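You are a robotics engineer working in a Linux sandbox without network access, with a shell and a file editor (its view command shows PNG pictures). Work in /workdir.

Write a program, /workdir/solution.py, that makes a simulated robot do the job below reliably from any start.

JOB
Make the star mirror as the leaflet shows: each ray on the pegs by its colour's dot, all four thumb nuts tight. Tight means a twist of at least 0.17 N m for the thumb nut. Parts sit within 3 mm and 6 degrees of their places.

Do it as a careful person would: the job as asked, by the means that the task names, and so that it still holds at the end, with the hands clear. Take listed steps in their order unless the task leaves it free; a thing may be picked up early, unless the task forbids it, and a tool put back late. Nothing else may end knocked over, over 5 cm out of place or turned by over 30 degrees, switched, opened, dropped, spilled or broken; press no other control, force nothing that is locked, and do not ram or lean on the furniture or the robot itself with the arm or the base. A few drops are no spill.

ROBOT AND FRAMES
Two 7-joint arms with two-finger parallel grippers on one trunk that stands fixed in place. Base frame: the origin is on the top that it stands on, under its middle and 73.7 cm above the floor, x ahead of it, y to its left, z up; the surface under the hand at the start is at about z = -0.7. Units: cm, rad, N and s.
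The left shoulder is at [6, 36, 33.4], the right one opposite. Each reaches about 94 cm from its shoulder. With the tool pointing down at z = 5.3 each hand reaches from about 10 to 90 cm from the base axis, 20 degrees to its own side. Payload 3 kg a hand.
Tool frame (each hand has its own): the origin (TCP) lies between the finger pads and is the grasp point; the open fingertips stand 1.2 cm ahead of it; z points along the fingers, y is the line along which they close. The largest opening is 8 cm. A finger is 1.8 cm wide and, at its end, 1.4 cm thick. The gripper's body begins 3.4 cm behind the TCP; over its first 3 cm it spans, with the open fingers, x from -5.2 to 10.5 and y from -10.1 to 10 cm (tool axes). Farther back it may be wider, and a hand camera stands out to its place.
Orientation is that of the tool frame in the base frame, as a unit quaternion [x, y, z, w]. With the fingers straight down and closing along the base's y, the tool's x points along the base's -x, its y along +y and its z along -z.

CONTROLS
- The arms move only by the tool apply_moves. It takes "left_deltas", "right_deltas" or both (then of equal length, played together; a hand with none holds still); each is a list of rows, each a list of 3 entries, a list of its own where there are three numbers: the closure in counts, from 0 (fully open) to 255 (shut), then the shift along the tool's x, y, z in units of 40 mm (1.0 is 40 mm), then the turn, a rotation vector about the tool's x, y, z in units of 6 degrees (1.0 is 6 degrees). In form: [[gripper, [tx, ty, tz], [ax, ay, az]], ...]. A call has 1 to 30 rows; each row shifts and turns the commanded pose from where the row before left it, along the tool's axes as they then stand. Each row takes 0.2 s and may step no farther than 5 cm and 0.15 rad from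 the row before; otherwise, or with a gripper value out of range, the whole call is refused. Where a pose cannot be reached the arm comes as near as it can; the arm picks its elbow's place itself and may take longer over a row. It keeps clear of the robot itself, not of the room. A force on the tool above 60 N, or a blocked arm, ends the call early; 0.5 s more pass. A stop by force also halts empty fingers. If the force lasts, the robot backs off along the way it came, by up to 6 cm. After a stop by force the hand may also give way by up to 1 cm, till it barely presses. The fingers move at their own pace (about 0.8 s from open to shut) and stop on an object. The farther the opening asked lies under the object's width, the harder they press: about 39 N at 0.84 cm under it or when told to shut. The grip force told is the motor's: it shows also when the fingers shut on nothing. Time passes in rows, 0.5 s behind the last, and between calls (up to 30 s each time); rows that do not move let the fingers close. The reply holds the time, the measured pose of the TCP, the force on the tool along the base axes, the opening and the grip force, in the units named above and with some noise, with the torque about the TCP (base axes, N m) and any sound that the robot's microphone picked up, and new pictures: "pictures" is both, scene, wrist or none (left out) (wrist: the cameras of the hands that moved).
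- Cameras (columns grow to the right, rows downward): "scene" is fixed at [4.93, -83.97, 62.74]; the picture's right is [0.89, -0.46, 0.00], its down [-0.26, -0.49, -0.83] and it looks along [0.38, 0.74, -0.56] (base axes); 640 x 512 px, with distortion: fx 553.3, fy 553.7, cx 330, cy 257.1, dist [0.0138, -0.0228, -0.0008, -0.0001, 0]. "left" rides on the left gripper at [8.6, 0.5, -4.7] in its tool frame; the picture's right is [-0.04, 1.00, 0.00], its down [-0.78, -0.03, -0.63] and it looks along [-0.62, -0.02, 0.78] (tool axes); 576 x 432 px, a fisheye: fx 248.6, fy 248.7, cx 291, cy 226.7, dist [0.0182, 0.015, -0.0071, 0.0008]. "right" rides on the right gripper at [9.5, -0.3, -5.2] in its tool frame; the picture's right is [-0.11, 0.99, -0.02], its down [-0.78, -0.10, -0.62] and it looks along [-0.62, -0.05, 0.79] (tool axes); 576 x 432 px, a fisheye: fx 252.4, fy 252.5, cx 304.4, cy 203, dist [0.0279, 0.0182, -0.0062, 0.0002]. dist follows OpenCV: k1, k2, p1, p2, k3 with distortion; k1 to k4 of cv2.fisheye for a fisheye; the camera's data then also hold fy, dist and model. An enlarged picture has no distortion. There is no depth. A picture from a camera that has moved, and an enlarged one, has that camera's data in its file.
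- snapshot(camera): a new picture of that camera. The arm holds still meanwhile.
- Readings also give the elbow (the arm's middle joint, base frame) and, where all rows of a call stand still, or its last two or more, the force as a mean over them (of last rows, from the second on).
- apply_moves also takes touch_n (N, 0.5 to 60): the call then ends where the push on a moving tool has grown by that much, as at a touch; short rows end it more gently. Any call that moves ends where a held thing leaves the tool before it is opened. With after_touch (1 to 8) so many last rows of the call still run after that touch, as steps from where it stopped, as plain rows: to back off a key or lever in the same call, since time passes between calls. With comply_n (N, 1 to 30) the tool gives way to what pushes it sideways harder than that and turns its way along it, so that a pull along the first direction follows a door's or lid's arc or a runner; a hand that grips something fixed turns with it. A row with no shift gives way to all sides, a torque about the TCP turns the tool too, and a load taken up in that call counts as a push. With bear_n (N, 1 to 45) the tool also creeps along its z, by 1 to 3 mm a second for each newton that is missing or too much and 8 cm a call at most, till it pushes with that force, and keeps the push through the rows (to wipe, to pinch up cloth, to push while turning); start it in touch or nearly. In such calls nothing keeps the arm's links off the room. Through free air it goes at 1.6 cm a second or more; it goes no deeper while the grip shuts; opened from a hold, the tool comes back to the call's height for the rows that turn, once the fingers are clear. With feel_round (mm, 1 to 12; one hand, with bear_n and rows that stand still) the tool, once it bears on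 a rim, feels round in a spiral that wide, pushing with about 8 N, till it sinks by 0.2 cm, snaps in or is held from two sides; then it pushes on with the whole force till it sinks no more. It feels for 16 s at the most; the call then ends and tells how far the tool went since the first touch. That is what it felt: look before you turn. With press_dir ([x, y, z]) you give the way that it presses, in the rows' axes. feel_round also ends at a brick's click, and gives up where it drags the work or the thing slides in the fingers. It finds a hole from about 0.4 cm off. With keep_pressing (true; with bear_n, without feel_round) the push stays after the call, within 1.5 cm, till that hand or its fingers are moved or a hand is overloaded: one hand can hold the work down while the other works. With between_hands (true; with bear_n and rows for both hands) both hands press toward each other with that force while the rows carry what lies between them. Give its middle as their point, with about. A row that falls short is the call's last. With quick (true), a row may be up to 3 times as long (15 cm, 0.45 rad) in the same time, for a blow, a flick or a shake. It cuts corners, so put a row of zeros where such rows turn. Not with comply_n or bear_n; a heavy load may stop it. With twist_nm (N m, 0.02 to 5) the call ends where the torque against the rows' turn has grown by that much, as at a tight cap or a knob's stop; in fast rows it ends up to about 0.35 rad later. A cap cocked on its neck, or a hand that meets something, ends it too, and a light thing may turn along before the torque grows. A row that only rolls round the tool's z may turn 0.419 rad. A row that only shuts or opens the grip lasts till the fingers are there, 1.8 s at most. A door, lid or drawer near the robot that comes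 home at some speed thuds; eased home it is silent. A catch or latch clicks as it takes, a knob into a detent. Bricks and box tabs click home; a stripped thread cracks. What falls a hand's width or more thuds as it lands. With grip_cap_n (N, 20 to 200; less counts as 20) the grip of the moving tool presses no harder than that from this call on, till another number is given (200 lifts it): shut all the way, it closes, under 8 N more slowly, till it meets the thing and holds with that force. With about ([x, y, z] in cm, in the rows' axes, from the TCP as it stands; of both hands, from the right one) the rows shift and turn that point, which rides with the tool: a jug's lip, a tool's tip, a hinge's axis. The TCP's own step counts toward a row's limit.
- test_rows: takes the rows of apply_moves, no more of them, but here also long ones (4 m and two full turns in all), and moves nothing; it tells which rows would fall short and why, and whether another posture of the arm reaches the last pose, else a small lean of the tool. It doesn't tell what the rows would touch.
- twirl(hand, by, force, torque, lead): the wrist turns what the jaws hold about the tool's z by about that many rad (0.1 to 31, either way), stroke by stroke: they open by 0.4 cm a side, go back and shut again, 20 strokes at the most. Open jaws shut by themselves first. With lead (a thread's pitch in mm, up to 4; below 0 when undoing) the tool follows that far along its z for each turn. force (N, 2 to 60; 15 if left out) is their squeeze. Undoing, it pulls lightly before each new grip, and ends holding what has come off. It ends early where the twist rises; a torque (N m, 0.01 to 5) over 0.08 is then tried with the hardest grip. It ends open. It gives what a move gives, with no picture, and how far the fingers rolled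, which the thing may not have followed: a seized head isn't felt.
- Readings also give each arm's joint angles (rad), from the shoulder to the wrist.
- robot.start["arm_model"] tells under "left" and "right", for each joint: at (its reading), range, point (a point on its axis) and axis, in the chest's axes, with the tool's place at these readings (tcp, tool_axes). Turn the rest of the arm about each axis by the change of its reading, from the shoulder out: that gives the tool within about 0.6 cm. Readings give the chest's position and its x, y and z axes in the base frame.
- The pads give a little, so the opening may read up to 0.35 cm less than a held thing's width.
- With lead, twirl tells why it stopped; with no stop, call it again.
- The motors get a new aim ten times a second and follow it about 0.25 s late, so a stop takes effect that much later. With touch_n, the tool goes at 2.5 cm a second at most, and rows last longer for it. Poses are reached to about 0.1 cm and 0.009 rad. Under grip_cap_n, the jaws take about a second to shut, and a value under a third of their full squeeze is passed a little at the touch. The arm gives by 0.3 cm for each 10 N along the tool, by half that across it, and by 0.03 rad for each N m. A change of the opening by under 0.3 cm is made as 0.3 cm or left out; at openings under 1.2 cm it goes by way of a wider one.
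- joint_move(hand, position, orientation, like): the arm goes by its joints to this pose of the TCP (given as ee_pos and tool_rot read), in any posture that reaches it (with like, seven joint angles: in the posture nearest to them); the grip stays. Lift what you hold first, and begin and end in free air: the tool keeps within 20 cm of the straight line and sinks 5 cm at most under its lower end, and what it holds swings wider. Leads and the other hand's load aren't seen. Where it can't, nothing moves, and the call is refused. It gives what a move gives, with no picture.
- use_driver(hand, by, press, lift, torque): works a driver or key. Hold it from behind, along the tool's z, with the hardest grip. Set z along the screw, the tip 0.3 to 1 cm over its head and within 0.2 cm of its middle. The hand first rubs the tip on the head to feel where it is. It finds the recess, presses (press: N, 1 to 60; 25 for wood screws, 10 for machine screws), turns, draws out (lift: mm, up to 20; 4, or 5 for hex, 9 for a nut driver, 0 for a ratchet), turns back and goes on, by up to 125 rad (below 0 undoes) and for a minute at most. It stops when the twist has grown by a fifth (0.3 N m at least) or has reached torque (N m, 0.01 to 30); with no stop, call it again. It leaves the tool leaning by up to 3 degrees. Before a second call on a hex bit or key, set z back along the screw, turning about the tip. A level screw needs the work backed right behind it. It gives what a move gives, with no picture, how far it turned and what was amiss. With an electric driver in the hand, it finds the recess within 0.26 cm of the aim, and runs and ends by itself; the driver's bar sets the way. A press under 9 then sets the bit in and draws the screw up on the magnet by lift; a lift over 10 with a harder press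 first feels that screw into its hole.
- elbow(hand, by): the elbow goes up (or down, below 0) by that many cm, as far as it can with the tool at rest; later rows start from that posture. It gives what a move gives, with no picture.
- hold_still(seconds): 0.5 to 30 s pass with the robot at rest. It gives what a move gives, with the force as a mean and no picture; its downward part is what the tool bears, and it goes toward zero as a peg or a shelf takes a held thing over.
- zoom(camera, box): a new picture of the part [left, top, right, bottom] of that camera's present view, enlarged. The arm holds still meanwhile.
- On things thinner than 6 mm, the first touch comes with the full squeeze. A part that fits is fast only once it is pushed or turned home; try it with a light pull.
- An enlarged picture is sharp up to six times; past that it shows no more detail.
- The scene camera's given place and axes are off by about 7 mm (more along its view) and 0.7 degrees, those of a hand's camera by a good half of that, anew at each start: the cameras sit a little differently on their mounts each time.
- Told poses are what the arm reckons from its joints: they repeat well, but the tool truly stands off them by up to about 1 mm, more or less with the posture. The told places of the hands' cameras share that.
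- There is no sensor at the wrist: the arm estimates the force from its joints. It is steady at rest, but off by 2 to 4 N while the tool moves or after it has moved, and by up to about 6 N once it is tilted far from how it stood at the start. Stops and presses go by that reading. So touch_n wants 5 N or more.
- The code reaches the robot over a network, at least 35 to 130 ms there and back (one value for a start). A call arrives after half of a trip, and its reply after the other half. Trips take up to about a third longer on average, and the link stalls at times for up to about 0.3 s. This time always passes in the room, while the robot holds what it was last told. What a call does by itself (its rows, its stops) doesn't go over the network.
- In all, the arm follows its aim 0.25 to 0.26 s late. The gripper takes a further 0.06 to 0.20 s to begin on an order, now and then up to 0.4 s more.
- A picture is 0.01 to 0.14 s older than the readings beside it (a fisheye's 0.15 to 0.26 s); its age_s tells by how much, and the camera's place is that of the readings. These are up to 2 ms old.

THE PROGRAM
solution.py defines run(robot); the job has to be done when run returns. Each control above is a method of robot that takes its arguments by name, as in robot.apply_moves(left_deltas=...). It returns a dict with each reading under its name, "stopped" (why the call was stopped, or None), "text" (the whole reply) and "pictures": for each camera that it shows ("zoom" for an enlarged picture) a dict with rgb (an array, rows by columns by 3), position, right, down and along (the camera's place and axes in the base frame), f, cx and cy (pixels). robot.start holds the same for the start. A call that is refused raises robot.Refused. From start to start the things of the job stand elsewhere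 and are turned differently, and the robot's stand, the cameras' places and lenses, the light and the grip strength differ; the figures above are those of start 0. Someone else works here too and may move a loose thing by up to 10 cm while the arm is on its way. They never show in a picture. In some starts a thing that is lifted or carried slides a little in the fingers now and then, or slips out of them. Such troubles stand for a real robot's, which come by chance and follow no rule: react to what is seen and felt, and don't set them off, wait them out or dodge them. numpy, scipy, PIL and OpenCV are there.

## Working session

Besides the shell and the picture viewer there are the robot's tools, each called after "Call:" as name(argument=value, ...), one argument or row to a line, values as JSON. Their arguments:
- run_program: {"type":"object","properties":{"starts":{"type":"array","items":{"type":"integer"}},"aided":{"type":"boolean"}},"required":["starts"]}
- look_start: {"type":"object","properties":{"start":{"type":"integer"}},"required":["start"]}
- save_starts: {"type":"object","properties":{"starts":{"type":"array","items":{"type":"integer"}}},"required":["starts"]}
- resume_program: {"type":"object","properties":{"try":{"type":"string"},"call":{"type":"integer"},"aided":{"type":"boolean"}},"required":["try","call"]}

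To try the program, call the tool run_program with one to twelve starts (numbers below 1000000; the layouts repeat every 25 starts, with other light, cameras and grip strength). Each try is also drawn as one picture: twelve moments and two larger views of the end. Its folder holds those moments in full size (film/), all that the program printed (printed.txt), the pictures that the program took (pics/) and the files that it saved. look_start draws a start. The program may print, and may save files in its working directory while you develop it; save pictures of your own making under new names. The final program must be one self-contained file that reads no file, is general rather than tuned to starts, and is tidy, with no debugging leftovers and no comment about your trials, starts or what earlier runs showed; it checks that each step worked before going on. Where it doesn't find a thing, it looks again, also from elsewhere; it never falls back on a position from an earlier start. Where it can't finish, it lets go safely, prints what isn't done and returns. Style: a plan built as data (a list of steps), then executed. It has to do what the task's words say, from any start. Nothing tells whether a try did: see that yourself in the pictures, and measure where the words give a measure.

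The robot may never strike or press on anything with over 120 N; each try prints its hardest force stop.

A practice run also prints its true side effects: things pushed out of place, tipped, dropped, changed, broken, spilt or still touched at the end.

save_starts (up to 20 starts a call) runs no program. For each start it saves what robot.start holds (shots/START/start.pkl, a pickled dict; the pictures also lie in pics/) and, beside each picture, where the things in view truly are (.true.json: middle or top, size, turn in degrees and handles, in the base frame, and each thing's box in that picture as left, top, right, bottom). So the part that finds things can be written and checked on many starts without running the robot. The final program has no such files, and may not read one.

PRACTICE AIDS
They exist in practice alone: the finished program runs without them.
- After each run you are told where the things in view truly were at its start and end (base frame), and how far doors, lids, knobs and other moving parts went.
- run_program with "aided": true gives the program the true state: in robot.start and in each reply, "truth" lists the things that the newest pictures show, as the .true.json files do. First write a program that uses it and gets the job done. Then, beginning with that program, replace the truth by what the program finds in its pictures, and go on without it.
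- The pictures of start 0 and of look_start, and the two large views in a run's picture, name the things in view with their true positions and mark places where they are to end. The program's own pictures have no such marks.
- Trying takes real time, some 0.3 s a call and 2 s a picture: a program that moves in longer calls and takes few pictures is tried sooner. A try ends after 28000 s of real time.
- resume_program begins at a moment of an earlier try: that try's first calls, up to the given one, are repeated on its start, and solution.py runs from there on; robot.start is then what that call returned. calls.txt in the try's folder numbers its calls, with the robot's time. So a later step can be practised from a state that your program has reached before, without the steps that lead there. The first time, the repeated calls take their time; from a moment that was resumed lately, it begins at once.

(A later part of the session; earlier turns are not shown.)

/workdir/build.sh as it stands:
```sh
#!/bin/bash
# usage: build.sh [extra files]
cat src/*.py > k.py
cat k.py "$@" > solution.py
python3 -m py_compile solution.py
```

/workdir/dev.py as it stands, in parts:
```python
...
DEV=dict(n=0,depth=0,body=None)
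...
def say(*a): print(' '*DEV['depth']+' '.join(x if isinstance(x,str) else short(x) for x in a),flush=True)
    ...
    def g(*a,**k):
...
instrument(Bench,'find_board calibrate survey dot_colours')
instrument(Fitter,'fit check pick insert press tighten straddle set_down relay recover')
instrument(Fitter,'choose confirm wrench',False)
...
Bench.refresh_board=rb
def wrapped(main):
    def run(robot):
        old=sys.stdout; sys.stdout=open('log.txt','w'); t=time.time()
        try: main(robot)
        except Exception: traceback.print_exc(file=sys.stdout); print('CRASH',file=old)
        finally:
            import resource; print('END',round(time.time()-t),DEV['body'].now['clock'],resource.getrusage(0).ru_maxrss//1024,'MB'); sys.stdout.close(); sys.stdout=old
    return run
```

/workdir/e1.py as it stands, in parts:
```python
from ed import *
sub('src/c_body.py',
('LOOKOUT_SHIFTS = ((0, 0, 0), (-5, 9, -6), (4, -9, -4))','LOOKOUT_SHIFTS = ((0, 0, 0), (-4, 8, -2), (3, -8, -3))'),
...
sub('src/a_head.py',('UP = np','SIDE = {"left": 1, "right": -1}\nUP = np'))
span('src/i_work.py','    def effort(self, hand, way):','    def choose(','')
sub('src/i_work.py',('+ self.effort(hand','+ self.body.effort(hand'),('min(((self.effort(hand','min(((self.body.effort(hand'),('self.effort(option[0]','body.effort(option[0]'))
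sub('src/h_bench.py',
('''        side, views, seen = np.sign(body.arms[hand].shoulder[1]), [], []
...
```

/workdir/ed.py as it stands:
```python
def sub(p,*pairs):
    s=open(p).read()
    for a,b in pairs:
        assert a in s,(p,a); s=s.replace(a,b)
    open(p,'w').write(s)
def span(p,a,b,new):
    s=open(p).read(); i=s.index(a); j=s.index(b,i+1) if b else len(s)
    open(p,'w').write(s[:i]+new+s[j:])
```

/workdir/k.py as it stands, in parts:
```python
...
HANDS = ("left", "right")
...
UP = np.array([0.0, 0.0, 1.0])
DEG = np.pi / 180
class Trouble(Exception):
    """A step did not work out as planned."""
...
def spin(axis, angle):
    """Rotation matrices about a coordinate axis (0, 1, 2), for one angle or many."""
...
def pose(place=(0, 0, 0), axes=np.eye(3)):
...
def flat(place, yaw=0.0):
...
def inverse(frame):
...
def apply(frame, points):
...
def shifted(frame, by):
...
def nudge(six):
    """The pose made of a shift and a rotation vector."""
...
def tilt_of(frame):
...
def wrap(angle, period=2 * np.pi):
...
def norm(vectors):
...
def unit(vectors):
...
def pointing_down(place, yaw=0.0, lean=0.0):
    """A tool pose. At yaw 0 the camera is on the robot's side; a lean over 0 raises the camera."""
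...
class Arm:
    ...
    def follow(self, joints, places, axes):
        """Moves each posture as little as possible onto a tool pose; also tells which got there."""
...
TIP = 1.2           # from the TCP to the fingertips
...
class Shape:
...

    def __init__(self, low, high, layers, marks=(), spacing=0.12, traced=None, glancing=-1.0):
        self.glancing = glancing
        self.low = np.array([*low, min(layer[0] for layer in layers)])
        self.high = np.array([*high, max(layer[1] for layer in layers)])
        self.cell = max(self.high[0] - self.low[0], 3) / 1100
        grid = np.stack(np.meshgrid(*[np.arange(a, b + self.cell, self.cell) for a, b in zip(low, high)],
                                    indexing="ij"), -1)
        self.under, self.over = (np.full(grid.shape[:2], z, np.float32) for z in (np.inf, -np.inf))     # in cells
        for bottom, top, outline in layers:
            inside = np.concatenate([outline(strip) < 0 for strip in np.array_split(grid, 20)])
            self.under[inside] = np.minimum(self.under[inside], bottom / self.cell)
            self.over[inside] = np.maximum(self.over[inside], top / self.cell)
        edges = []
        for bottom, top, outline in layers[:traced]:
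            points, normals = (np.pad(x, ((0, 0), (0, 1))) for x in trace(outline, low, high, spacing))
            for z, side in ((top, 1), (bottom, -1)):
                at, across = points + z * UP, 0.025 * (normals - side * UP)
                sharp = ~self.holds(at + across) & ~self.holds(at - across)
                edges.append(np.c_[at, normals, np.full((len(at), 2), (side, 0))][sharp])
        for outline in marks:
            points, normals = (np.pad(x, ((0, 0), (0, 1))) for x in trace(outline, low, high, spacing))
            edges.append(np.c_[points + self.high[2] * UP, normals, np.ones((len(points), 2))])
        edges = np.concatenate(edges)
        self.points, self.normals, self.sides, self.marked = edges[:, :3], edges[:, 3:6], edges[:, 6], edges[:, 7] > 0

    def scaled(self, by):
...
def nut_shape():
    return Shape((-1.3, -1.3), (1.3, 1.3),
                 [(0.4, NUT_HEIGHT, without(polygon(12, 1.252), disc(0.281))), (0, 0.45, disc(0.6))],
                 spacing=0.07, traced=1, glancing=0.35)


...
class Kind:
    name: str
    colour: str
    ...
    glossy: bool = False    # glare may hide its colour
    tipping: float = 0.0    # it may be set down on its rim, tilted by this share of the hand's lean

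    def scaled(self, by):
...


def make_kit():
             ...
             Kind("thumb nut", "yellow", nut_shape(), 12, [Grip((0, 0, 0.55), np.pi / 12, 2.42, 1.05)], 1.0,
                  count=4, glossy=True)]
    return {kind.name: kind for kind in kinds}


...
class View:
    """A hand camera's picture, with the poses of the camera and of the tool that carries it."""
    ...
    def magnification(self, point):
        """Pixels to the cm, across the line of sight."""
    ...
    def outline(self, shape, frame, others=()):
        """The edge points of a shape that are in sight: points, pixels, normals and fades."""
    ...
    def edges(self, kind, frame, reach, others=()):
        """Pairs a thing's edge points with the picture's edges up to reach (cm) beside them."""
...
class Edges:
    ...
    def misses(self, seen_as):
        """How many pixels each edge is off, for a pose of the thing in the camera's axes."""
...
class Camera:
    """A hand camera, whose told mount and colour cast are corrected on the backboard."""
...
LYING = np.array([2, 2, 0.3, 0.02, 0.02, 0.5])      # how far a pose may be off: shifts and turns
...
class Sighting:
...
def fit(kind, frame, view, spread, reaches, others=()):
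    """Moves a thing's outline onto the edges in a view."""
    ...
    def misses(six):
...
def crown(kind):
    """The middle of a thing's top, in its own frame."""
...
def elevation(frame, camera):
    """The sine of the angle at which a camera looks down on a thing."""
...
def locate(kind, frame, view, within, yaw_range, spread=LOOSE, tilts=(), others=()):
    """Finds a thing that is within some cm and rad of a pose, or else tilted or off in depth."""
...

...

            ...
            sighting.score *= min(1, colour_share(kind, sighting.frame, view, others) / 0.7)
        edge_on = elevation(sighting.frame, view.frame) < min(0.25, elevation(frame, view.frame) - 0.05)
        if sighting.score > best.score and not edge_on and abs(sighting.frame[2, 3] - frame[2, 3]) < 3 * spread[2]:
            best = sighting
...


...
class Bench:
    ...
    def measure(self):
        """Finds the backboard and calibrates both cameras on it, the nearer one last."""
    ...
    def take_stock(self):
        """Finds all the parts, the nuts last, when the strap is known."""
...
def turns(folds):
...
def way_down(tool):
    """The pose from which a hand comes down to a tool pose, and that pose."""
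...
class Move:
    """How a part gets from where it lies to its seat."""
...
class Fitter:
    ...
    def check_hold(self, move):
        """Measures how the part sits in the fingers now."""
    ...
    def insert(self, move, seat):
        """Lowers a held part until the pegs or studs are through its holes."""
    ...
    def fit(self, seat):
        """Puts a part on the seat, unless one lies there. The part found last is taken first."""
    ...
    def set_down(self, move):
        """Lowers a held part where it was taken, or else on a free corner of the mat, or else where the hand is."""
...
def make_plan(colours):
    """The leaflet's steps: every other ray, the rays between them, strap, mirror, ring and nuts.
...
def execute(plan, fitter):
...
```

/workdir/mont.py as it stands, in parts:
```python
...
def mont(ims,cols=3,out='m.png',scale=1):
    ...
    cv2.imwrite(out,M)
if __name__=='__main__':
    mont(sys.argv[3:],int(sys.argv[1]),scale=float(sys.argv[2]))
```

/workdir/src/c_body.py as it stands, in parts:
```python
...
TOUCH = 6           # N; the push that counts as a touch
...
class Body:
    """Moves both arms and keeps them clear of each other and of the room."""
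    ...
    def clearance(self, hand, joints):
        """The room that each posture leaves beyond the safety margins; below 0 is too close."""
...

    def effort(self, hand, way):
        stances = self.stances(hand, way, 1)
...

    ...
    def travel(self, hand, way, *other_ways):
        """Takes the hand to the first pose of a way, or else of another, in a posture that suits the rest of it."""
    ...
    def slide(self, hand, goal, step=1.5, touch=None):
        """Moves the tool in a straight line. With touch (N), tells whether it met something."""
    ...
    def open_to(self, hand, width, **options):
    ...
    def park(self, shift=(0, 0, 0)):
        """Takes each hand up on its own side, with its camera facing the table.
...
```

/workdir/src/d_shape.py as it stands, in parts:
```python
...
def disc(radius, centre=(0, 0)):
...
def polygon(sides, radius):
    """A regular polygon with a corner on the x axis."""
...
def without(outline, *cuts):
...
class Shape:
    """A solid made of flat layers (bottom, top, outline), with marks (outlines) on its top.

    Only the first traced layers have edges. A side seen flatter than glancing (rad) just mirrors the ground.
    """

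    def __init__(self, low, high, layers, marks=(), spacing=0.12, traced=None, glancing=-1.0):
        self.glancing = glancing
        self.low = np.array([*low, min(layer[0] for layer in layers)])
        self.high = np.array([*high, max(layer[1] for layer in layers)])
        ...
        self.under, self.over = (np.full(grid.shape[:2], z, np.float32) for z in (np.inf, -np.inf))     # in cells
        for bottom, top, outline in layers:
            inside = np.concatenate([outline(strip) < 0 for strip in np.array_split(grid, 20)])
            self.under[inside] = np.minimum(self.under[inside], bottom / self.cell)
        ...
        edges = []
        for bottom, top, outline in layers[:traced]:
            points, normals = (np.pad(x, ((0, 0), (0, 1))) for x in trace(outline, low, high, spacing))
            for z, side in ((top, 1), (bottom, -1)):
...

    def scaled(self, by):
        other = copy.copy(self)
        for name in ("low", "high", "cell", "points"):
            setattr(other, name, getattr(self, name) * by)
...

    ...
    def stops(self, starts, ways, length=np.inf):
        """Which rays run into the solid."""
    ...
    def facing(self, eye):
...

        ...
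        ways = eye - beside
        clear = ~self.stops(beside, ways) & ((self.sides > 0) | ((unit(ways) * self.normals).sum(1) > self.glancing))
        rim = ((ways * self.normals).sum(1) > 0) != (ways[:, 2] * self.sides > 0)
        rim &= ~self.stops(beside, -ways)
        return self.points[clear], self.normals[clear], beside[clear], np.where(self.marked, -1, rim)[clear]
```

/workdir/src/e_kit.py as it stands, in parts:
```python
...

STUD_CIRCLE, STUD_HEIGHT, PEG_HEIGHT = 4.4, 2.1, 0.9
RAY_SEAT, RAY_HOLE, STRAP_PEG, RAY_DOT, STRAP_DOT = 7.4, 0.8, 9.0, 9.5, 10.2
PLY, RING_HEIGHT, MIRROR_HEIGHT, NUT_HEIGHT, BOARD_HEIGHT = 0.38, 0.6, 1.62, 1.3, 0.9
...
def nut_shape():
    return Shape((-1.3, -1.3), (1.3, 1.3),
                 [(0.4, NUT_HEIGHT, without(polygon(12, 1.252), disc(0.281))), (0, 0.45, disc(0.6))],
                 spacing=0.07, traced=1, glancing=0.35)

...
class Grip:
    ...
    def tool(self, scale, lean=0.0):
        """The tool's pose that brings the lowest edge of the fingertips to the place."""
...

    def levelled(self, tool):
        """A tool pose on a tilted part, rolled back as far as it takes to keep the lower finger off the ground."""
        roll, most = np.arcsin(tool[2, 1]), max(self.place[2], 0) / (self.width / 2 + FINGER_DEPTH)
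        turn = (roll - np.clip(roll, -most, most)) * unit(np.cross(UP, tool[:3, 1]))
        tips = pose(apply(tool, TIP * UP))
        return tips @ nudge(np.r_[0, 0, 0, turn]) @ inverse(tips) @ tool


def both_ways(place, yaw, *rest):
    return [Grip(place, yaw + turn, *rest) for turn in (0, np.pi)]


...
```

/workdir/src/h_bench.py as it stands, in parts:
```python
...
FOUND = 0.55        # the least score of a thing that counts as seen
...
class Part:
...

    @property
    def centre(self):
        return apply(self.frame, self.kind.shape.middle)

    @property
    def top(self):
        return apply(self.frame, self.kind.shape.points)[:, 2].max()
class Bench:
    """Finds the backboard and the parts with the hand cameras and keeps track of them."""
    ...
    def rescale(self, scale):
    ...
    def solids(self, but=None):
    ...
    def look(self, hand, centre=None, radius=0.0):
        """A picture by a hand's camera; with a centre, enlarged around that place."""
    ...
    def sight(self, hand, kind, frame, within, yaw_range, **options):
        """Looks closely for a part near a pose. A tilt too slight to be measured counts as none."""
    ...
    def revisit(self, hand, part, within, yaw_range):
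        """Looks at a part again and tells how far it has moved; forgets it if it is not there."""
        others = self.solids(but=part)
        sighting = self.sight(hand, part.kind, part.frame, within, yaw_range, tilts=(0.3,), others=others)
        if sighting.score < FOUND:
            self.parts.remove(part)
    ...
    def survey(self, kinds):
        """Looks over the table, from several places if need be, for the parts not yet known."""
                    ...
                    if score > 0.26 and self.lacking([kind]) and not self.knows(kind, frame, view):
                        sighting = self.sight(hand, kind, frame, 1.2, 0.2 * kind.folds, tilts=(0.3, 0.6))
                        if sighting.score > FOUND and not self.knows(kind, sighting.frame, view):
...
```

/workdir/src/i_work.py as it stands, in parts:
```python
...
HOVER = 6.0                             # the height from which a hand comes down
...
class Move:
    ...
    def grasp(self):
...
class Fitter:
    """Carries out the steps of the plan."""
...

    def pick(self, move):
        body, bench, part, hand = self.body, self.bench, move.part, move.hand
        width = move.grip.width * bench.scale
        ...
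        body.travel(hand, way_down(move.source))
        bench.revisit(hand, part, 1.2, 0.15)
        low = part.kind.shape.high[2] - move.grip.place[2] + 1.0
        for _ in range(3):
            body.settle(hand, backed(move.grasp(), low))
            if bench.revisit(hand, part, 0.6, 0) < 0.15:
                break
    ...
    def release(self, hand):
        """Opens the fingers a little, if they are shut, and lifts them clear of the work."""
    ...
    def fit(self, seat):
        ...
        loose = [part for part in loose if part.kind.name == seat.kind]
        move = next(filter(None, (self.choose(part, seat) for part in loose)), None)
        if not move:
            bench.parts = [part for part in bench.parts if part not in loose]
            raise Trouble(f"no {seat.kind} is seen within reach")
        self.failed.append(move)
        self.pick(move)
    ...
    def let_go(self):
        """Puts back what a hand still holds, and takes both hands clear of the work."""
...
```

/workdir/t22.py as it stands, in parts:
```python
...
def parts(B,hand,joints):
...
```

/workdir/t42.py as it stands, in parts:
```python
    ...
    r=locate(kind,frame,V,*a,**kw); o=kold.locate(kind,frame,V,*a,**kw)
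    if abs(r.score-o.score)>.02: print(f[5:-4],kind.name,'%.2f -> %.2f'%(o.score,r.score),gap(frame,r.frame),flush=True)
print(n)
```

```bash
cd /workdir && python - <<'E'
from ed import *
span('src/e_kit.py',"    def levelled(","\n\ndef both_ways",'''    def levelled(self, tool):
        """A tool pose on a tilted part. Fingers that reach down to the ground are rolled to the same height."""
        roll = np.clip(tool[2, 1], -0.3, 0.3) if self.place[2] < 0.1 else 0
        tips = pose(apply(tool, TIP * UP))
        return tips @ nudge(np.r_[0, 0, 0, roll * unit(np.cross(UP, tool[:3, 1]))]) @ inverse(tips) @ tool
''')
sub('src/d_shape.py',
("Only the first traced layers have edges. A side seen flatter than glancing (rad) just mirrors the ground.",
 "Seen from above, only the first traced layers show edges, and a side seen flatter than glancing (rad)\n    just mirrors the ground."),
("        self.glancing = glancing\n","        self.glancing, self.shade = glancing, min(layer[0] for layer in layers[:traced]) - 0.01\n"),
("""        for bottom, top, outline in layers[:traced]:
            points, normals""","""        for bottom, top, outline in layers:
            points, normals"""),
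('("low", "high", "cell", "points")','("low", "high", "cell", "shade", "points")'),
("""        clear = ~self.stops(beside, ways) & ((self.sides > 0) | ((unit(ways) * self.normals).sum(1) > self.glancing))
""","""        clear = ~self.stops(beside, ways)
        if eye[2] > self.shade:
            clear &= (self.sides > 0) | ((unit(ways) * self.normals).sum(1) > self.glancing)
            clear &= self.points[:, 2] > self.shade
"""))
sub('src/e_kit.py',("""    return Shape((-1.3, -1.3), (1.3, 1.3),
                 [(0.4, NUT_HEIGHT, without(polygon(12, 1.252), disc(0.281))), (0, 0.45, disc(0.6))],
""","""    head, foot = (without(outline, disc(0.281)) for outline in (polygon(12, 1.252), disc(0.6)))
    return Shape((-1.3, -1.3), (1.3, 1.3), [(0.4, NUT_HEIGHT, head), (0, 0.45, foot)],
"""))
E
grep -n "def mirror_shape" -A4 src/e_kit.py; cat t44.py | head -30
```

```text
48:def mirror_shape():
49-    return Shape((-2.8, -2.8), (2.8, 2.8),
50-                 [(0, PLY, disc(2.7)), (PLY, MIRROR_HEIGHT, disc(2.1)), (PLY, 1.3, disc(2.3))], [disc(2.04)], traced=1)
51-
52-
from t20 import *
from mont import mont
ims=[]
for n in (11,13,17,8,15,10):
    s=pickle.load(open(f'shots/{n}/start.pkl','rb')); p=s['pictures']['scene']; C=Camera.told(p)
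    def pr(P):
        q=apply(inverse(C),P); K=np.array([[p['f'],0,p['cx']],[0,p['fy'],p['cy']],[0,0,1.]])
        return cv2.projectPoints(q.reshape(-1,1,3),np.zeros(3),np.zeros(3),K,np.array(p['dist'],float))[0][:,0]
    im=p['rgb'][...,::-1].copy(); z=np.arange(10,70,2.)
    for q in pr(np.c_[-.18*(z-10),0*z,z]): cv2.circle(im,tuple(np.clip(q,-99,999).astype(int)),2,(0,255,0),-1)
    ims.append(im)
mont(ims,3,scale=.7)
```

```bash
cd /workdir && python - <<'E'
from ed import *
sub('src/d_shape.py',
("Seen from above, only the first traced layers show edges, and a side seen flatter than glancing (rad)\n    just mirrors the ground.",
 "Only the first traced layers have edges. Seen from above, those under the height shade are too dark,\n    and a side seen flatter than glancing (rad) just mirrors the ground."),
("glancing, min(layer[0] for layer in layers[:traced]) - 0.01\n","glancing, shade\n"),
("glancing=-1.0):","glancing=-1.0, shade=-np.inf):"),
("""        for bottom, top, outline in layers:
            points, normals""","""        for bottom, top, outline in layers[:traced]:
            points, normals"""))
sub('src/e_kit.py',("spacing=0.07, traced=1, glancing=0.35)","spacing=0.07, glancing=0.35, shade=0.3)"),
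("""    tipping: float = 0.0 ""","""    tilts: tuple = ()       # steep tilts at which it can come to rest
    tipping: float = 0.0 """),
("count=4, glossy=True)","count=4, glossy=True, tilts=(0.9, 1.5))"))
sub('src/g_find.py',
("""        edge_on = elevation(sighting.frame, view.frame) < min(0.25, elevation(frame, view.frame) - 0.05)
""","""        edge_on = abs(elevation(sighting.frame, view.frame)) < min(0.25, abs(elevation(frame, view.frame)) - 0.05)
"""))
E
./build.sh; cat > t56.py <<'E'
from k import *
import pickle,glob,sys,time
from mont import mont
np.set_printoptions(suppress=True,precision=2,linewidth=200)
KIT=make_kit()
def load(f):
    name,rad,frame,vv,mount,white,a,k,oth=pickle.load(open(f,'rb'))
    v=View.__new__(View); v.__dict__.update(vv); v.rgb=v.rgb.astype('f4'); v.soft=cv2.GaussianBlur(v.rgb,(0,0),.7)
    c=Camera.__new__(Camera); c.mount,c.white=mount,white; v.camera=c
    s=rad/KIT[name].shape.radius
    others=[(min((q.shape.scaled(s) for q in KIT.values()),key=lambda q:norm(q.high-h)),fr) for h,fr in oth]
    return KIT[name].scaled(s),frame,v,a,dict(k,others=others)
def draw(kind,r,v,t):
    im=v.rgb[...,::-1].astype('u1').copy()
    for p in v.outline(kind.shape,r.frame)[1]: cv2.circle(im,tuple(np.rint(p).astype(int)),2,(0,255,0),-1)
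    cv2.putText(im,t,(5,45),0,1.5,(0,0,255),3); return im
if __name__=='__main__':
  ims=[]
  for d,lo,at in (('runs/047_start310',625,(29.9,66.5)),('runs/048_start318',620,(31.4,54.5))):
    seen=[]; junk=[]
    for f in sorted(glob.glob(d+'/v*.pkl')):
        n=int(f[-8:-4])
        if n<lo: continue
        kind,frame,v,a,k=load(f)
        if 'nut' not in kind.name or frame[2,3]>3: continue
        key=np.r_[frame[:2,3],v.frame[:3,3]]
        if any(norm(key-s)<1.5 for s in seen): continue
        seen.append(key)
        r0=locate(kind,frame,v,*a,**k); k['tilts']=(0.3,0.6)+kind.tilts
        top=apply(frame,crown(kind)); r=locate(kind,flat(top)@pose(-crown(kind)),v,1.2,np.pi,**k)
        if norm(frame[:2,3]-at)<3:
            print(n,'%.2f -> %.2f'%(r0.score,r.score),apply(r.frame,kind.shape.middle),r.frame[:3,2],'el %.2f'%elevation(r.frame,v.frame)); ims.append(draw(kind,r,v,'%d %.2f'%(n,r.score)))
        else: junk.append((r0.score,r.score,tilt_of(r.frame)/DEG))
    print(np.array(sorted(junk,key=lambda j:-j[1])[:6]).T)
  mont(ims[:21],7,scale=.33)
E
time python t56.py
```

```text
632 0.52 -> 0.81 [29.9  66.66  0.56] [ 0.04 -1.   -0.  ] el 0.30
670 0.67 -> 0.82 [29.85 66.62  0.47] [ 0.05 -1.   -0.  ] el 0.55
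676 0.59 -> 0.88 [29.78 66.77  0.5 ] [ 0.05 -1.   -0.  ] el 0.43
679 0.55 -> 0.89 [29.82 66.77  0.5 ] [ 0.05 -1.   -0.  ] el 0.39
687 0.69 -> 0.81 [29.83 66.46  0.47] [-0.05  1.   -0.  ] el 0.81
690 0.49 -> 0.81 [29.83 66.51  0.49] [-0.05  1.   -0.  ] el 0.58
799 0.60 -> 0.89 [29.79 66.75  0.48] [ 0.05 -1.   -0.  ] el 0.49
802 0.59 -> 0.89 [29.78 66.75  0.47] [ 0.05 -1.   -0.  ] el 0.51
[[ 0.39  0.41  0.4   0.36  0.37  0.38]
 [ 0.5   0.48  0.41  0.41  0.38  0.38]
 [53.28 53.64 41.89 90.81 30.33 35.82]]
625 0.55 -> 0.49 [30.09 54.42  2.74] [ 0.01 -0.99  0.1 ] el 0.29
968 0.45 -> 0.69 [31.44 54.66  0.56] [-0.02  0.76  0.66] el 0.38
999 0.65 -> 0.75 [31.31 54.72  0.98] [-0.14 -0.99 -0.  ] el 0.87
1004 0.43 -> 0.43 [31.47 54.98  0.76] [-0.15 -0.6   0.78] el 0.69
1033 0.62 -> 0.64 [31.3  54.39  1.82] [-0.14 -0.98  0.1 ] el 0.50
1036 0.58 -> 0.86 [31.46 54.89  0.88] [-0.14 -0.99  0.  ] el 0.61
1039 0.42 -> 0.59 [31.47 54.56  0.35] [-0.13 -0.37  0.92] el 0.86
1085 0.45 -> 0.38 [31.39 55.12  0.67] [ 0.3  -0.43  0.85] el 0.89
1131 0.46 -> 0.41 [31.51 55.06  0.54] [-0.24 -0.35  0.91] el 0.88
1175 0.35 -> 0.38 [31.26 55.09 -0.2 ] [ 0.21 -0.85  0.49] el 0.66
1206 0.55 -> 0.58 [31.45 54.61  1.4 ] [-0.06 -0.99  0.08] el 0.45
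1209 0.56 -> 0.85 [31.49 54.88  0.91] [-0.13 -0.99 -0.  ] el 0.49
1212 0.52 -> 0.53 [31.39 55.09  0.4 ] [0.25 0.02 0.97] el 0.75
[[ 0.42  0.42  0.39  0.45  0.38  0.39]
 [ 0.48  0.47  0.47  0.46  0.45  0.44]
 [54.24 48.79 55.08 39.52 41.8  94.57]]
real	2m18.755s
user	2m17.468s
sys	0m0.250s
```

View /workdir/m.png

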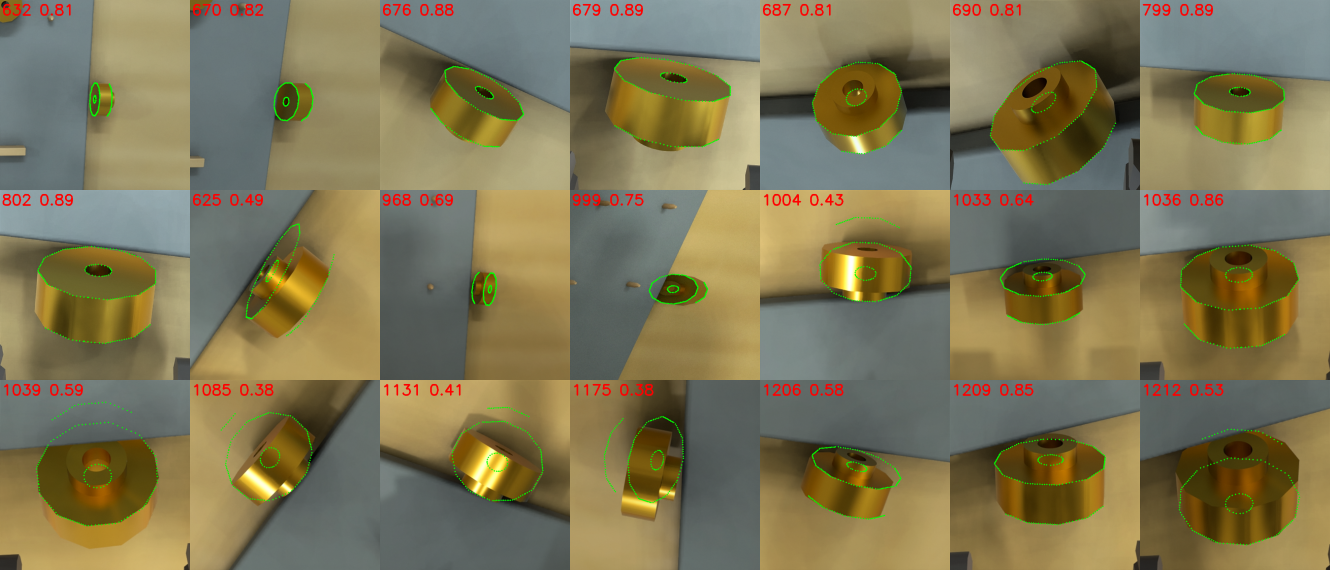

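```bash
cd /workdir && cat > t57.py <<'E'
from t56 import *
for d,ns in (('runs/047_start310',(632,670,676,679,799,802,687,690)),('runs/048_start318',(999,1036,1209))):
  for n in ns:
    kind,frame,v,a,k=load(d+'/v%04d.pkl'%n); k['tilts']=(0.3,0.6,1.5)
    top=apply(frame,crown(kind)); r=locate(kind,flat(top)@pose(-crown(kind)),v,1.2,np.pi,**k)
    s=kind.shape.radius/1.3
    fl=r.frame@pose((0,0,1.7*s),spin(0,np.pi))
    q=fit(kind,fl,v,LYING/10,(.06,.03))
    e=v.edges(kind,r.frame,.06); m=norm(e.points[:,:2])<.4; size=v.magnification(r.frame[:3,3])
    ag=np.sqrt(e.weights)*(np.abs(e.misses(inverse(v.frame)@r.frame))<.7+.015*size)
    print(n,'%.2f flipped %.2f hole %.2f'%(r.score,q.score,ag[m].mean()))
E
python t57.py
```

```text
632 0.81 flipped 0.70 hole 0.81
670 0.82 flipped 0.57 hole 0.87
676 0.88 flipped 0.63 hole 0.88
679 0.89 flipped 0.67 hole 0.89
799 0.89 flipped 0.65 hole 0.85
802 0.89 flipped 0.68 hole 0.85
687 0.81 flipped 0.80 hole 0.37
690 0.81 flipped 0.87 hole 0.05
999 0.75 flipped 0.67 hole 0.25
1036 0.86 flipped 0.84 hole 0.00
1209 0.85 flipped 0.88 hole 0.11
```

```bash
cd /workdir && python - <<'E'
from ed import *
sub('src/d_shape.py',
("Only the first traced layers have edges. Seen from above, those under the height shade are too dark,\n    and a side seen flatter than glancing (rad) just mirrors the ground.",
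 "Only the first traced layers have edges. A side seen flatter than glancing (rad) just mirrors the ground."),
("self.glancing, self.shade = glancing, shade\n","self.glancing = glancing\n"),
("glancing=-1.0, shade=-np.inf):","glancing=-1.0):"),
('"shade", ',''),
("""        clear = ~self.stops(beside, ways)
        if eye[2] > self.shade:
            clear &= (self.sides > 0) | ((unit(ways) * self.normals).sum(1) > self.glancing)
            clear &= self.points[:, 2] > self.shade
""","""        clear = ~self.stops(beside, ways) & ((self.sides > 0) | ((unit(ways) * self.normals).sum(1) > self.glancing))
"""))
sub('src/e_kit.py',("""    head, foot = (without(outline, disc(0.281)) for outline in (polygon(12, 1.252), disc(0.6)))
    return Shape((-1.3, -1.3), (1.3, 1.3), [(0.4, NUT_HEIGHT, head), (0, 0.45, foot)],
                 spacing=0.07, glancing=0.35, shade=0.3)
""","""    return Shape((-1.3, -1.3), (1.3, 1.3),
                 [(0.4, NUT_HEIGHT, without(polygon(12, 1.252), disc(BORE))), (0, 0.45, disc(0.6))],
                 spacing=0.07, traced=1, glancing=0.35)


def bore_shape():
    \"\"\"The middle of a nut's top; on its other face the foot stands there.\"\"\"
    return Shape((-0.5, -0.5), (0.5, 0.5), [(0, NUT_HEIGHT, without(disc(1), disc(BORE)))], spacing=0.05)
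"""),
("STUD_CIRCLE, STUD_HEIGHT, PEG_HEIGHT = 4.4, 2.1, 0.9","STUD_CIRCLE, STUD_HEIGHT, PEG_HEIGHT, BORE = 4.4, 2.1, 0.9, 0.281"),
("tilts=(0.9, 1.5)","tilts=(1.5,)"))
sub('src/g_find.py',
("abs(elevation(sighting.frame, view.frame)) < min(0.25, abs(elevation(frame, view.frame)) - 0.05)","elevation(sighting.frame, view.frame) < min(0.25, elevation(frame, view.frame) - 0.05)"))
sub('src/h_bench.py',
("""        others = self.solids(but=part)
        sighting = self.sight(hand, part.kind, part.frame, within, yaw_range, tilts=(0.3,), others=others)
""","""        tilts, others = (0.3, *part.kind.tilts), self.solids(but=part)
        sighting = self.sight(hand, part.kind, part.frame, within, yaw_range, tilts=tilts, others=others)
"""),
("tilts=(0.3, 0.6))","tilts=(0.3, 0.6, *kind.tilts))"),
("""    @property
    def top(self):""","""    @property
    def toppled(self):
        return bool(self.kind.tilts) and tilt_of(self.frame) > 65 * DEG

    @property
    def top(self):"""))
sub('src/e_kit.py',("tilts=(1.5,)","tilts=(0.9, 1.5)"))
sub('src/c_body.py',("""    def effort(self""","""    def allows(self, hand, tool):
        \"\"\"Whether the arm gets from its posture to a pose nearby, using up part of its margins at most.\"\"\"
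        joints, reached = self.arms[hand].follow(self.joints(hand), tool[:3, 3], tool[:3, :3])
        return reached[0] and self.clearance(hand, joints)[0] > -1.5

    def effort(self"""))
sub('src/i_work.py',
("""        bench.revisit(hand, part, 1.2, 0.15)
        low =""","""        self.review(move, 1.2, 0.15)
        low ="""),
("if bench.revisit(hand, part, 0.6, 0) < 0.15:","if self.review(move, 0.6, 0) < 0.15:"),
("""    def pick(self, move):
""","""    def review(self, move, within, yaw_range):
        \"\"\"Looks again at a part that is about to be gripped, and tells how far it has moved.\"\"\"
        moved = self.bench.revisit(move.hand, move.part, within, yaw_range)
        if move.part.toppled or not self.body.allows(move.hand, move.grasp()):
            raise Trouble(f"the {move.part.kind.name} lies so that it needs another grip")
        return moved

    def tip_back(self, nut):
        \"\"\"Pushes a nut that lies on its side over onto its foot.\"\"\"
        body, bench = self.body, self.bench

        def way(side):
            x, y = -nut.frame[:2, 2]
            tool = pointing_down(nut.centre + (TIP + 0.5) * UP, np.arctan2(y, x))
            return [tool @ pose((side * x, 0, -z)) for x, z in ((0, HOVER), (2.5, 2), (2.5, 0), (0.3, 0))]

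        hand = min(HANDS, key=lambda hand: body.effort(hand, way(1) + way(-1)))
        body.open_to(hand, 0.6)
        body.travel(hand, way(1) + way(-1))
        bench.revisit(hand, nut, 1.2, np.pi)
        if nut.toppled:
            bore = replace(nut.kind, shape=bore_shape().scaled(bench.scale))
            top_in_sight = fit(bore, nut.frame, bench.look(hand, nut.centre, 2), LYING / 100, (0.06,)).score > FOUND
            for tool in way(1 if top_in_sight else -1):
                if not body.allows(hand, tool) or body.slide(hand, tool, 0.3, TOUCH):
                    break
        self.release(hand)

    def pick(self, move):
"""),
("""for part in loose)), None)
        if not move:
            bench.parts = [part for part in bench.parts if part not in loose]
            raise Trouble(f"no {seat.kind} is seen within reach")
""","""for part in loose if not part.toppled)), None)
        if not move:
            try:
                for part in loose:
                    if part.toppled:
                        self.tip_back(part)
            finally:
                bench.parts = [part for part in bench.parts if part not in loose]
            raise Trouble(f"no {seat.kind} lay ready to be gripped")
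"""))
sub('dev.py',("set_down relay","set_down tip_back"),("def wrapped(main):","""_al=Body.allows
def al(self,hand,tool):
    j,r=self.arms[hand].follow(self.joints(hand),tool[:3,3],tool[:3,:3]); c=self.clearance(hand,j)[0]
    if c<0 or not r[0]: say('ODD allows',r[0],c)
    return _al(self,hand,tool)
Body.allows=al
def wrapped(main):"""))
E
./build.sh; cat > mk7.py <<'E'
from t56 import *
import re
d,n=sys.argv[1],int(sys.argv[2])
kind,frame,v,a,k=load(d+'/v%04d.pkl'%n)
m=re.findall(r'confirm  \w+ clamp ring<(\S+) (\S+) (\S+) y(\S+)',open(d+'/log.txt').read())[-1]; x,y,z,yaw=map(float,m); s=kind.shape.radius/1.3
open('x7.py','w').write(f'''
def main(robot):
    body=Body(robot); DEV['body']=body
    body.now['pictures']={{h:robot.snapshot(camera=h)['pictures'][h] for h in HANDS}}
    bench=Bench(body); bench.rescale({s}); c=bench.cameras['left']; c.mount=np.array({v.camera.mount.tolist()}); c.white=np.array({v.camera.white.tolist()},'f4')
    bench.board=body.room=flat(({x},{y},{z-PLY*s}),{wrap(yaw,90)}*DEG)
    plan=[s for s in make_plan(['pink']*8) if s.action=='fit' and 'nut' in s.seat.kind]
    F=Fitter(body,bench); F.let_go()
    for k in range(3): bench.parts.append(Part(bench.kit['thumb nut'],flat({sys.argv[3]}[k]),plan[0].seat))
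    bench.take_stock=lambda: bench.survey([bench.kit['thumb nut']])
    execute(plan[-1:],F); body.park()
run=wrapped(main)
''')
E
python mk7.py runs/047_start310 676 "[(17.7,58.3,.2),(14.9,60.7,.2),(23.6,58.8,.2)]" && ./build.sh dev.py x7.py
```

```text
(no output)
```

Call:
resume_program(
  try="047_start310",
  call=630,
)

```text
start 310: the program ran to its end; ended at 787 s after 33 calls; force stops 1, the hardest at 60 N; side effects: none; picture: runs/050_start310/film.png
truly, at the start (base frame, cm): forked ray middle [28.3, -3.4, 1.2], turned -176.0 degrees; forked ray middle [37.8, 43.7, 1.2], turned 10.0 degrees; forked ray middle [27.1, 5.3, 1.2], turned -178.0 degrees; forked ray middle [42.3, 6.2, 1.2], turned -168.0 degrees; forked ray middle [23.8, 41.6, 1.2], turned 15.0 degrees; forked ray middle [37.4, 51.7, 1.2], turned 12.0 degrees; forked ray middle [23.0, 49.9, 1.2], turned -173.0 degrees; forked ray middle [42.6, -2.1, 1.2], turned 13.0 degrees; hanger strap middle [37.2, 60.9, 1.2], turned -105.0 degrees; round mirror middle [20.9, -18.5, 0.8], turned 36.0 degrees; clamp ring middle [44.1, -11.1, 1.3], turned -83.0 degrees; thumb nut middle [17.7, 58.3, 0.8], turned -176.0 degrees; thumb nut middle [14.9, 60.7, 0.8], turned -8.0 degrees; thumb nut middle [23.6, 58.9, 0.8], turned -1.0 degrees; thumb nut middle [31.6, 67.1, 0.1], turned 104.0 degrees; leaflet middle [59.3, 27.0, 12.9], turned -84.0 degrees
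truly, at the end (base frame, cm): forked ray middle [36.5, 16.9, 1.3], turned -62.0 degrees; forked ray middle [35.1, 31.9, 1.3], turned 73.0 degrees; forked ray middle [25.5, 20.3, 1.3], turned -152.0 degrees; forked ray middle [30.3, 16.4, 1.3], turned -107.0 degrees; forked ray middle [39.9, 28.0, 1.3], turned 28.0 degrees; forked ray middle [24.9, 26.5, 1.3], turned 163.0 degrees; forked ray middle [28.9, 31.3, 1.3], turned 118.0 degrees; forked ray middle [40.5, 21.6, 1.3], turned -17.0 degrees; hanger strap middle [41.3, 24.8, 1.2], turned -85.0 degrees; round mirror middle [32.7, 24.2, 1.8], turned 63.0 degrees; clamp ring middle [32.7, 24.2, 1.7], turned -85.0 degrees; thumb nut middle [17.7, 58.3, 0.8], turned -176.0 degrees; thumb nut middle [14.9, 60.7, 0.8], turned -8.0 degrees; thumb nut middle [23.6, 58.8, 0.8], turned -1.0 degrees; thumb nut middle [33.1, 19.9, 3.1], turned 127.0 degrees
```

```bash
cd /workdir && cut -c1-230 runs/050_start310/log.txt
```

```text
fit  thumb nut at 270 @749 #0
 survey  [thumb nut] @749 #0
  locate #3 thumb nut <40.88 51.51 0.30 y5.3 t0.0> -> S0.52<40.53 51.41 -0.40 y29.1 t53.3> d [-0.35 -0.07 -0.7   4.66 52.95 14.48] 1.6s
  locate #4 thumb nut <29.49 67.99 0.30 y5.3 t0.0> -> S0.82<29.80 68.58 -0.57 y6.1 t0.4> d [ 0.36  0.56 -0.87 -0.29 -0.25  0.78] 0.1s
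 choose  thumb nut<29.79 68.59 -0.57 y6.1 t0.0> thumb nut at 270 -> {left thumb nut<29.79 68.59 -0.57 y6.1 t0.0> <0.00 0.00 1.72 y-165.0 t0.0>}
 pick  {left thumb nut<29.79 68.59 -0.57 y6.1 t0.0> <0.00 0.00 1.72 y-165.0 t0.0>} @749 #4
    #5 apply_moves None ODD stops so far: 1, the hardest at 60 N <26.97 50.14 42.96 y-179.9 t19.9>
    #6 joint_move None ODD stops so far: 1, the hardest at 60 N <29.80 68.66 7.12 y-158.9 t0.1>
    #7 apply_moves None ODD stops so far: 1, the hardest at 60 N <29.80 68.64 7.14 y-158.9 t0.0>
  locate #8 thumb nut <29.79 68.59 -0.57 y6.1 t0.0> -> S0.86<29.67 68.72 -0.64 y6.3 t0.1> d [-0.11  0.15 -0.06  0.09  0.04  0.24] 0.1s
    #9 apply_moves None ODD stops so far: 1, the hardest at 60 N <29.71 68.71 2.78 y-158.9 t0.0>
    #10 apply_moves None ODD stops so far: 1, the hardest at 60 N <29.71 68.70 2.81 y-158.9 t0.0>
  locate #11 thumb nut <29.67 68.72 -0.64 y6.3 t0.0> -> S0.89<29.67 68.73 -0.62 y6.4 t0.1> d [0.   0.   0.02 0.1  0.04 0.04] 0.1s
    #12 apply_moves None ODD stops so far: 1, the hardest at 60 N <29.71 68.70 2.81 y-158.9 t0.0>
    #13 apply_moves stopped in row 9 (left hand): the force on the tool changed by as much as was asked; the commanded p ODD stops so far: 1, the hardest at 60 N <29.71 68.72 1.44 y-158.9 t0.0>
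    #14 apply_moves None ODD stops so far: 1, the hardest at 60 N <29.71 68.72 1.44 y-158.9 t0.0>
  closed 2.14 49.00 [ 1.3 -2.5 -0.7] <29.71 68.72 1.44 y-158.9 t0.0> [-0.94 -0.    0.   -0.58]
    #15 apply_moves None ODD stops so far: 1, the hardest at 60 N <29.68 68.68 7.43 y-158.9 t0.0>
 insert  {left thumb nut<29.67 68.73 -0.62 y6.4 t0.0> <0.00 0.00 1.72 y-165.0 t0.0>} thumb nut at 270 @768 #15
    #16 apply_moves None ODD stops so far: 1, the hardest at 60 N <29.68 68.70 7.41 y-158.9 t0.0>
  locate #17 thumb nut <29.68 68.68 5.71 y6.1 t0.0> -> S0.90<29.65 68.67 5.35 y7.2 t0.7> d [-0.04 -0.01 -0.35 -0.57  0.45  1.15] 0.1s
    #18 joint_move None ODD stops so far: 1, the hardest at 60 N <33.16 19.88 10.08 y109.0 t0.2>
    #19 apply_moves None ODD stops so far: 1, the hardest at 60 N <33.18 19.90 10.08 y109.0 t0.2>
  board #20 0.36 [0. 0. 0. 0.] FAILED
    #21 apply_moves None ODD stops so far: 1, the hardest at 60 N <33.16 19.89 6.87 y109.1 t0.1>
    #22 apply_moves None ODD stops so far: 1, the hardest at 60 N <33.13 19.91 6.87 y109.0 t0.2>
  locate #23 thumb nut <33.14 19.92 4.81 y-84.7 t0.1> -> S0.92<33.07 19.93 4.83 y-84.5 t0.7> d [-0.01 -0.06  0.01 -0.6   0.48  0.2 ] 0.1s
    #24 apply_moves None ODD stops so far: 1, the hardest at 60 N <33.13 19.91 6.87 y109.0 t0.2>
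    #25 apply_moves stopped in row 17 (left hand): the force on the tool changed by as much as was asked; the commanded  ODD stops so far: 1, the hardest at 60 N <33.16 19.90 4.54 y109.0 t0.0>
   #26 apply_moves None ODD stops so far: 1, the hardest at 60 N <33.16 19.89 4.54 y109.0 t0.0>
   #27 apply_moves None ODD stops so far: 1, the hardest at 60 N <33.08 19.89 8.78 y109.0 t0.2>
   #28 apply_moves None ODD stops so far: 1, the hardest at 60 N <33.12 19.87 8.81 y109.0 t0.2>
 board #29 0.37 [0. 0. 0. 0.] FAILED
  locate #30 thumb nut <33.12 19.92 2.63 y-84.7 t0.0> -> S0.89<33.10 19.90 2.50 y-82.7 t0.1> d [ 0.02 -0.02 -0.13  0.03 -0.06  2.01] 0.1s
  offsets [0.02 0.04 0.47]
 confirm  left thumb nut<33.12 19.92 2.63 y-84.7 t0.0> thumb nut at 270 -> True
The star mirror is assembled and its four nuts are tight.
  #31 joint_move None ODD stops so far: 1, the hardest at 60 N <27.00 50.05 42.97 y-180.0 t19.8>
END 47 787.1 212 MB
```

```bash
cd /workdir && cat > x7.py <<'E'

def main(robot):
    body=Body(robot); DEV['body']=body
    bench=Bench(body); bench.measure(); bench.take_stock(); F=Fitter(body,bench)
    for nut in [p for p in bench.parts if 'nut' in p.kind.name]:
        body.park(); g=nut.kind.grips[0]; best=(np.inf,)
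        body.clutter=[(p.centre,p.kind.shape.radius,p.top+.3) for p in bench.parts if p is not nut]
        for hand,turn,(a,b) in itertools.product(['left'],turns(12),[(-28,50),(48,-30)]):
            hold=g.tool(bench.scale,a*DEG); src=nut.frame@turn@hold; c=pose((0,0,.8))
            dst=shifted(nut.frame@turn@c@pose(axes=spin(2,g.yaw)@spin(1,(b-a)*DEG)@spin(2,-g.yaw))@inverse(c)@hold,.6*UP)
            e=body.effort(hand,way_down(src))+body.effort(hand,way_down(dst))
            if e<best[0]: best=e,Move(nut,hand,g,turn@hold,np.eye(4),src),dst
        if len(best)==1: say('cannot topple'); continue
        e,m,dst=best
        try:
            F.pick(m); body.travel(m.hand,way_down(dst)); body.slide(m.hand,dst,.3,TOUCH)
        except Trouble as t: say('harness',str(t))
        F.carrying=None; F.release(m.hand)
    bench.parts=[p for p in bench.parts if 'nut' not in p.kind.name]
    say('TOPPLED'); bench.take_stock()
    execute([s for s in make_plan(['pink']*8) if s.action=='fit' and ('nut' in s.seat.kind or 'ring' in s.seat.kind)][1:],F); body.park()
run=wrapped(main)
E
python - <<'E'
from ed import *
sub('x7.py',("    execute(","""    def insert(move,seat):
        F.check_hold(move); say('HELD',tilt_of(move.hold)/DEG); F.set_down(move); F.carrying=None; F.release(move.hand); move.part.seat=seat; raise StopIteration
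    F.insert=insert; fit0=F.fit
    def fit1(seat):
        with suppress(StopIteration): fit0(seat)
    F.fit=fit1
    execute("""))
E
./build.sh dev.py x7.py
```

```text
(no output)
```

Call:
run_program(
  starts=[1,9,14],
)

```text
start 1: the program ran to its end; ended at 238 s after 188 calls; force stops 0; side effects: none; picture: runs/051_start1/film.png
truly, at the start (base frame, cm): forked ray middle [31.8, 38.3, 1.4], turned 175.0 degrees; forked ray middle [30.7, 30.4, 1.4], turned -16.0 degrees; forked ray middle [43.2, -16.8, 1.4], turned 1.0 degrees; forked ray middle [29.6, -8.3, 1.4], turned 8.0 degrees; forked ray middle [44.6, -8.3, 1.4], turned 5.0 degrees; forked ray middle [45.9, 29.1, 1.4], turned 16.0 degrees; forked ray middle [45.9, 37.7, 1.4], turned 173.0 degrees; forked ray middle [29.7, -16.8, 1.4], turned -177.0 degrees; hanger strap middle [46.8, 48.3, 1.4], turned 73.0 degrees; round mirror middle [23.3, -23.6, 1.2], turned -174.0 degrees; clamp ring middle [43.4, -26.4, 1.5], turned 81.0 degrees; thumb nut middle [29.2, 44.0, 1.1], turned 55.0 degrees; thumb nut middle [24.8, 56.4, 0.2], turned -1.0 degrees; thumb nut middle [32.8, 44.9, 1.1], turned -145.0 degrees; thumb nut middle [45.9, 55.4, 0.2], turned 134.0 degrees; leaflet middle [65.1, 10.0, 11.9], turned -92.0 degrees
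truly, at the end (base frame, cm): forked ray middle [31.8, 38.3, 1.4], turned 175.0 degrees; forked ray middle [30.7, 30.4, 1.4], turned -16.0 degrees; forked ray middle [43.2, -16.8, 1.4], turned 1.0 degrees; forked ray middle [29.6, -8.3, 1.4], turned 8.0 degrees; forked ray middle [44.6, -8.3, 1.4], turned 5.0 degrees; forked ray middle [45.9, 29.1, 1.4], turned 16.0 degrees; forked ray middle [45.9, 37.7, 1.4], turned 173.0 degrees; forked ray middle [29.7, -16.8, 1.4], turned -177.0 degrees; hanger strap middle [46.8, 48.3, 1.4], turned 73.0 degrees; round mirror middle [23.3, -23.6, 1.2], turned -174.0 degrees; clamp ring middle [43.4, -26.4, 1.5], turned 81.0 degrees; thumb nut middle [29.1, 43.8, 1.1], turned 51.0 degrees; thumb nut middle [24.8, 56.4, 0.2], turned -1.0 degrees; thumb nut middle [32.8, 44.9, 1.1], turned -144.0 degrees; thumb nut middle [45.9, 55.4, 0.2], turned 143.0 degrees

start 9: the program ran to its end; ended at 209 s after 173 calls; force stops 0; side effects: none; picture: runs/051_start9/film.png
truly, at the start (base frame, cm): forked ray middle [46.2, 24.6, 1.6], turned 168.0 degrees; forked ray middle [27.9, -17.2, 1.6], turned 162.0 degrees; forked ray middle [31.4, 18.9, 1.6], turned 173.0 degrees; forked ray middle [41.4, -18.9, 1.6], turned -176.0 degrees; forked ray middle [41.2, -26.2, 1.6], turned -3.0 degrees; forked ray middle [32.2, 26.6, 1.6], turned 176.0 degrees; forked ray middle [45.9, 16.9, 1.6], turned 10.0 degrees; forked ray middle [27.5, -25.5, 1.6], turned 12.0 degrees; hanger strap middle [47.4, 34.4, 1.6], turned 89.0 degrees; round mirror middle [25.0, -43.9, 0.6], turned -163.0 degrees; clamp ring middle [40.0, -36.1, 1.7], turned -99.0 degrees; thumb nut middle [32.2, 35.8, 1.3], turned -37.0 degrees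; thumb nut middle [36.2, 45.2, 0.5], turned -109.0 degrees; thumb nut middle [35.4, 32.8, 1.3], turned -98.0 degrees; thumb nut middle [41.8, 38.6, 1.3], turned 90.0 degrees; leaflet middle [64.7, -3.1, 13.2], turned -96.0 degrees
truly, at the end (base frame, cm): forked ray middle [46.2, 24.6, 1.6], turned 168.0 degrees; forked ray middle [27.9, -17.2, 1.6], turned 162.0 degrees; forked ray middle [31.4, 18.9, 1.6], turned 173.0 degrees; forked ray middle [41.4, -18.9, 1.6], turned -176.0 degrees; forked ray middle [41.2, -26.2, 1.6], turned -3.0 degrees; forked ray middle [32.2, 26.6, 1.6], turned 176.0 degrees; forked ray middle [45.9, 16.9, 1.6], turned 10.0 degrees; forked ray middle [27.5, -25.5, 1.6], turned 12.0 degrees; hanger strap middle [47.4, 34.4, 1.6], turned 89.0 degrees; round mirror middle [25.0, -43.9, 0.6], turned -163.0 degrees; clamp ring middle [40.0, -36.1, 1.7], turned -99.0 degrees; thumb nut middle [32.1, 35.8, 1.3], turned -37.0 degrees; thumb nut middle [36.2, 45.2, 0.5], turned -109.0 degrees; thumb nut middle [35.5, 32.8, 1.3], turned -98.0 degrees; thumb nut middle [41.8, 38.6, 1.3], turned 91.0 degrees

start 14: the program ran to its end; ended at 343 s after 225 calls; force stops 0; side effects: none; picture: runs/051_start14/film.png
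truly, at the start (base frame, cm): forked ray middle [46.7, 32.1, 1.0], turned -4.0 degrees; forked ray middle [30.5, 25.5, 1.0], turned 166.0 degrees; forked ray middle [24.6, -13.0, 1.0], turned -2.0 degrees; forked ray middle [39.5, -14.6, 1.0], turned -7.0 degrees; forked ray middle [23.4, -21.1, 1.0], turned -5.0 degrees; forked ray middle [31.9, 34.0, 1.0], turned 157.0 degrees; forked ray middle [44.7, 24.2, 1.0], turned 155.0 degrees; forked ray middle [38.3, -23.1, 1.0], turned -6.0 degrees; hanger strap middle [47.9, 41.7, 1.0], turned -108.0 degrees; round mirror middle [23.1, -37.8, 0.6], turned -151.0 degrees; clamp ring middle [37.3, -33.2, 1.1], turned -93.0 degrees; thumb nut middle [26.5, 41.7, 0.6], turned -115.0 degrees; thumb nut middle [29.2, 45.2, 0.6], turned 138.0 degrees; thumb nut middle [37.1, 42.7, 0.6], turned 48.0 degrees; thumb nut middle [41.5, 46.1, 0.6], turned -156.0 degrees; leaflet middle [63.6, 3.0, 13.3], turned -98.0 degrees
truly, at the end (base frame, cm): forked ray middle [46.7, 32.1, 1.0], turned -4.0 degrees; forked ray middle [30.5, 25.5, 1.0], turned 166.0 degrees; forked ray middle [24.6, -13.0, 1.0], turned -2.0 degrees; forked ray middle [39.5, -14.6, 1.0], turned -7.0 degrees; forked ray middle [23.4, -21.1, 1.0], turned -5.0 degrees; forked ray middle [31.9, 34.0, 1.0], turned 157.0 degrees; forked ray middle [44.7, 24.2, 1.0], turned 155.0 degrees; forked ray middle [38.3, -23.1, 1.0], turned -6.0 degrees; hanger strap middle [47.9, 41.7, 1.0], turned -108.0 degrees; round mirror middle [23.1, -37.8, 0.6], turned -151.0 degrees; clamp ring middle [37.3, -33.2, 1.1], turned -93.0 degrees; thumb nut middle [26.5, 41.7, 0.6], turned -115.0 degrees; thumb nut middle [29.1, 45.3, 0.6], turned 139.0 degrees; thumb nut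 middle [37.1, 42.7, 0.6], turned 48.0 degrees; thumb nut middle [41.5, 46.1, 0.6], turned -156.0 degrees
```

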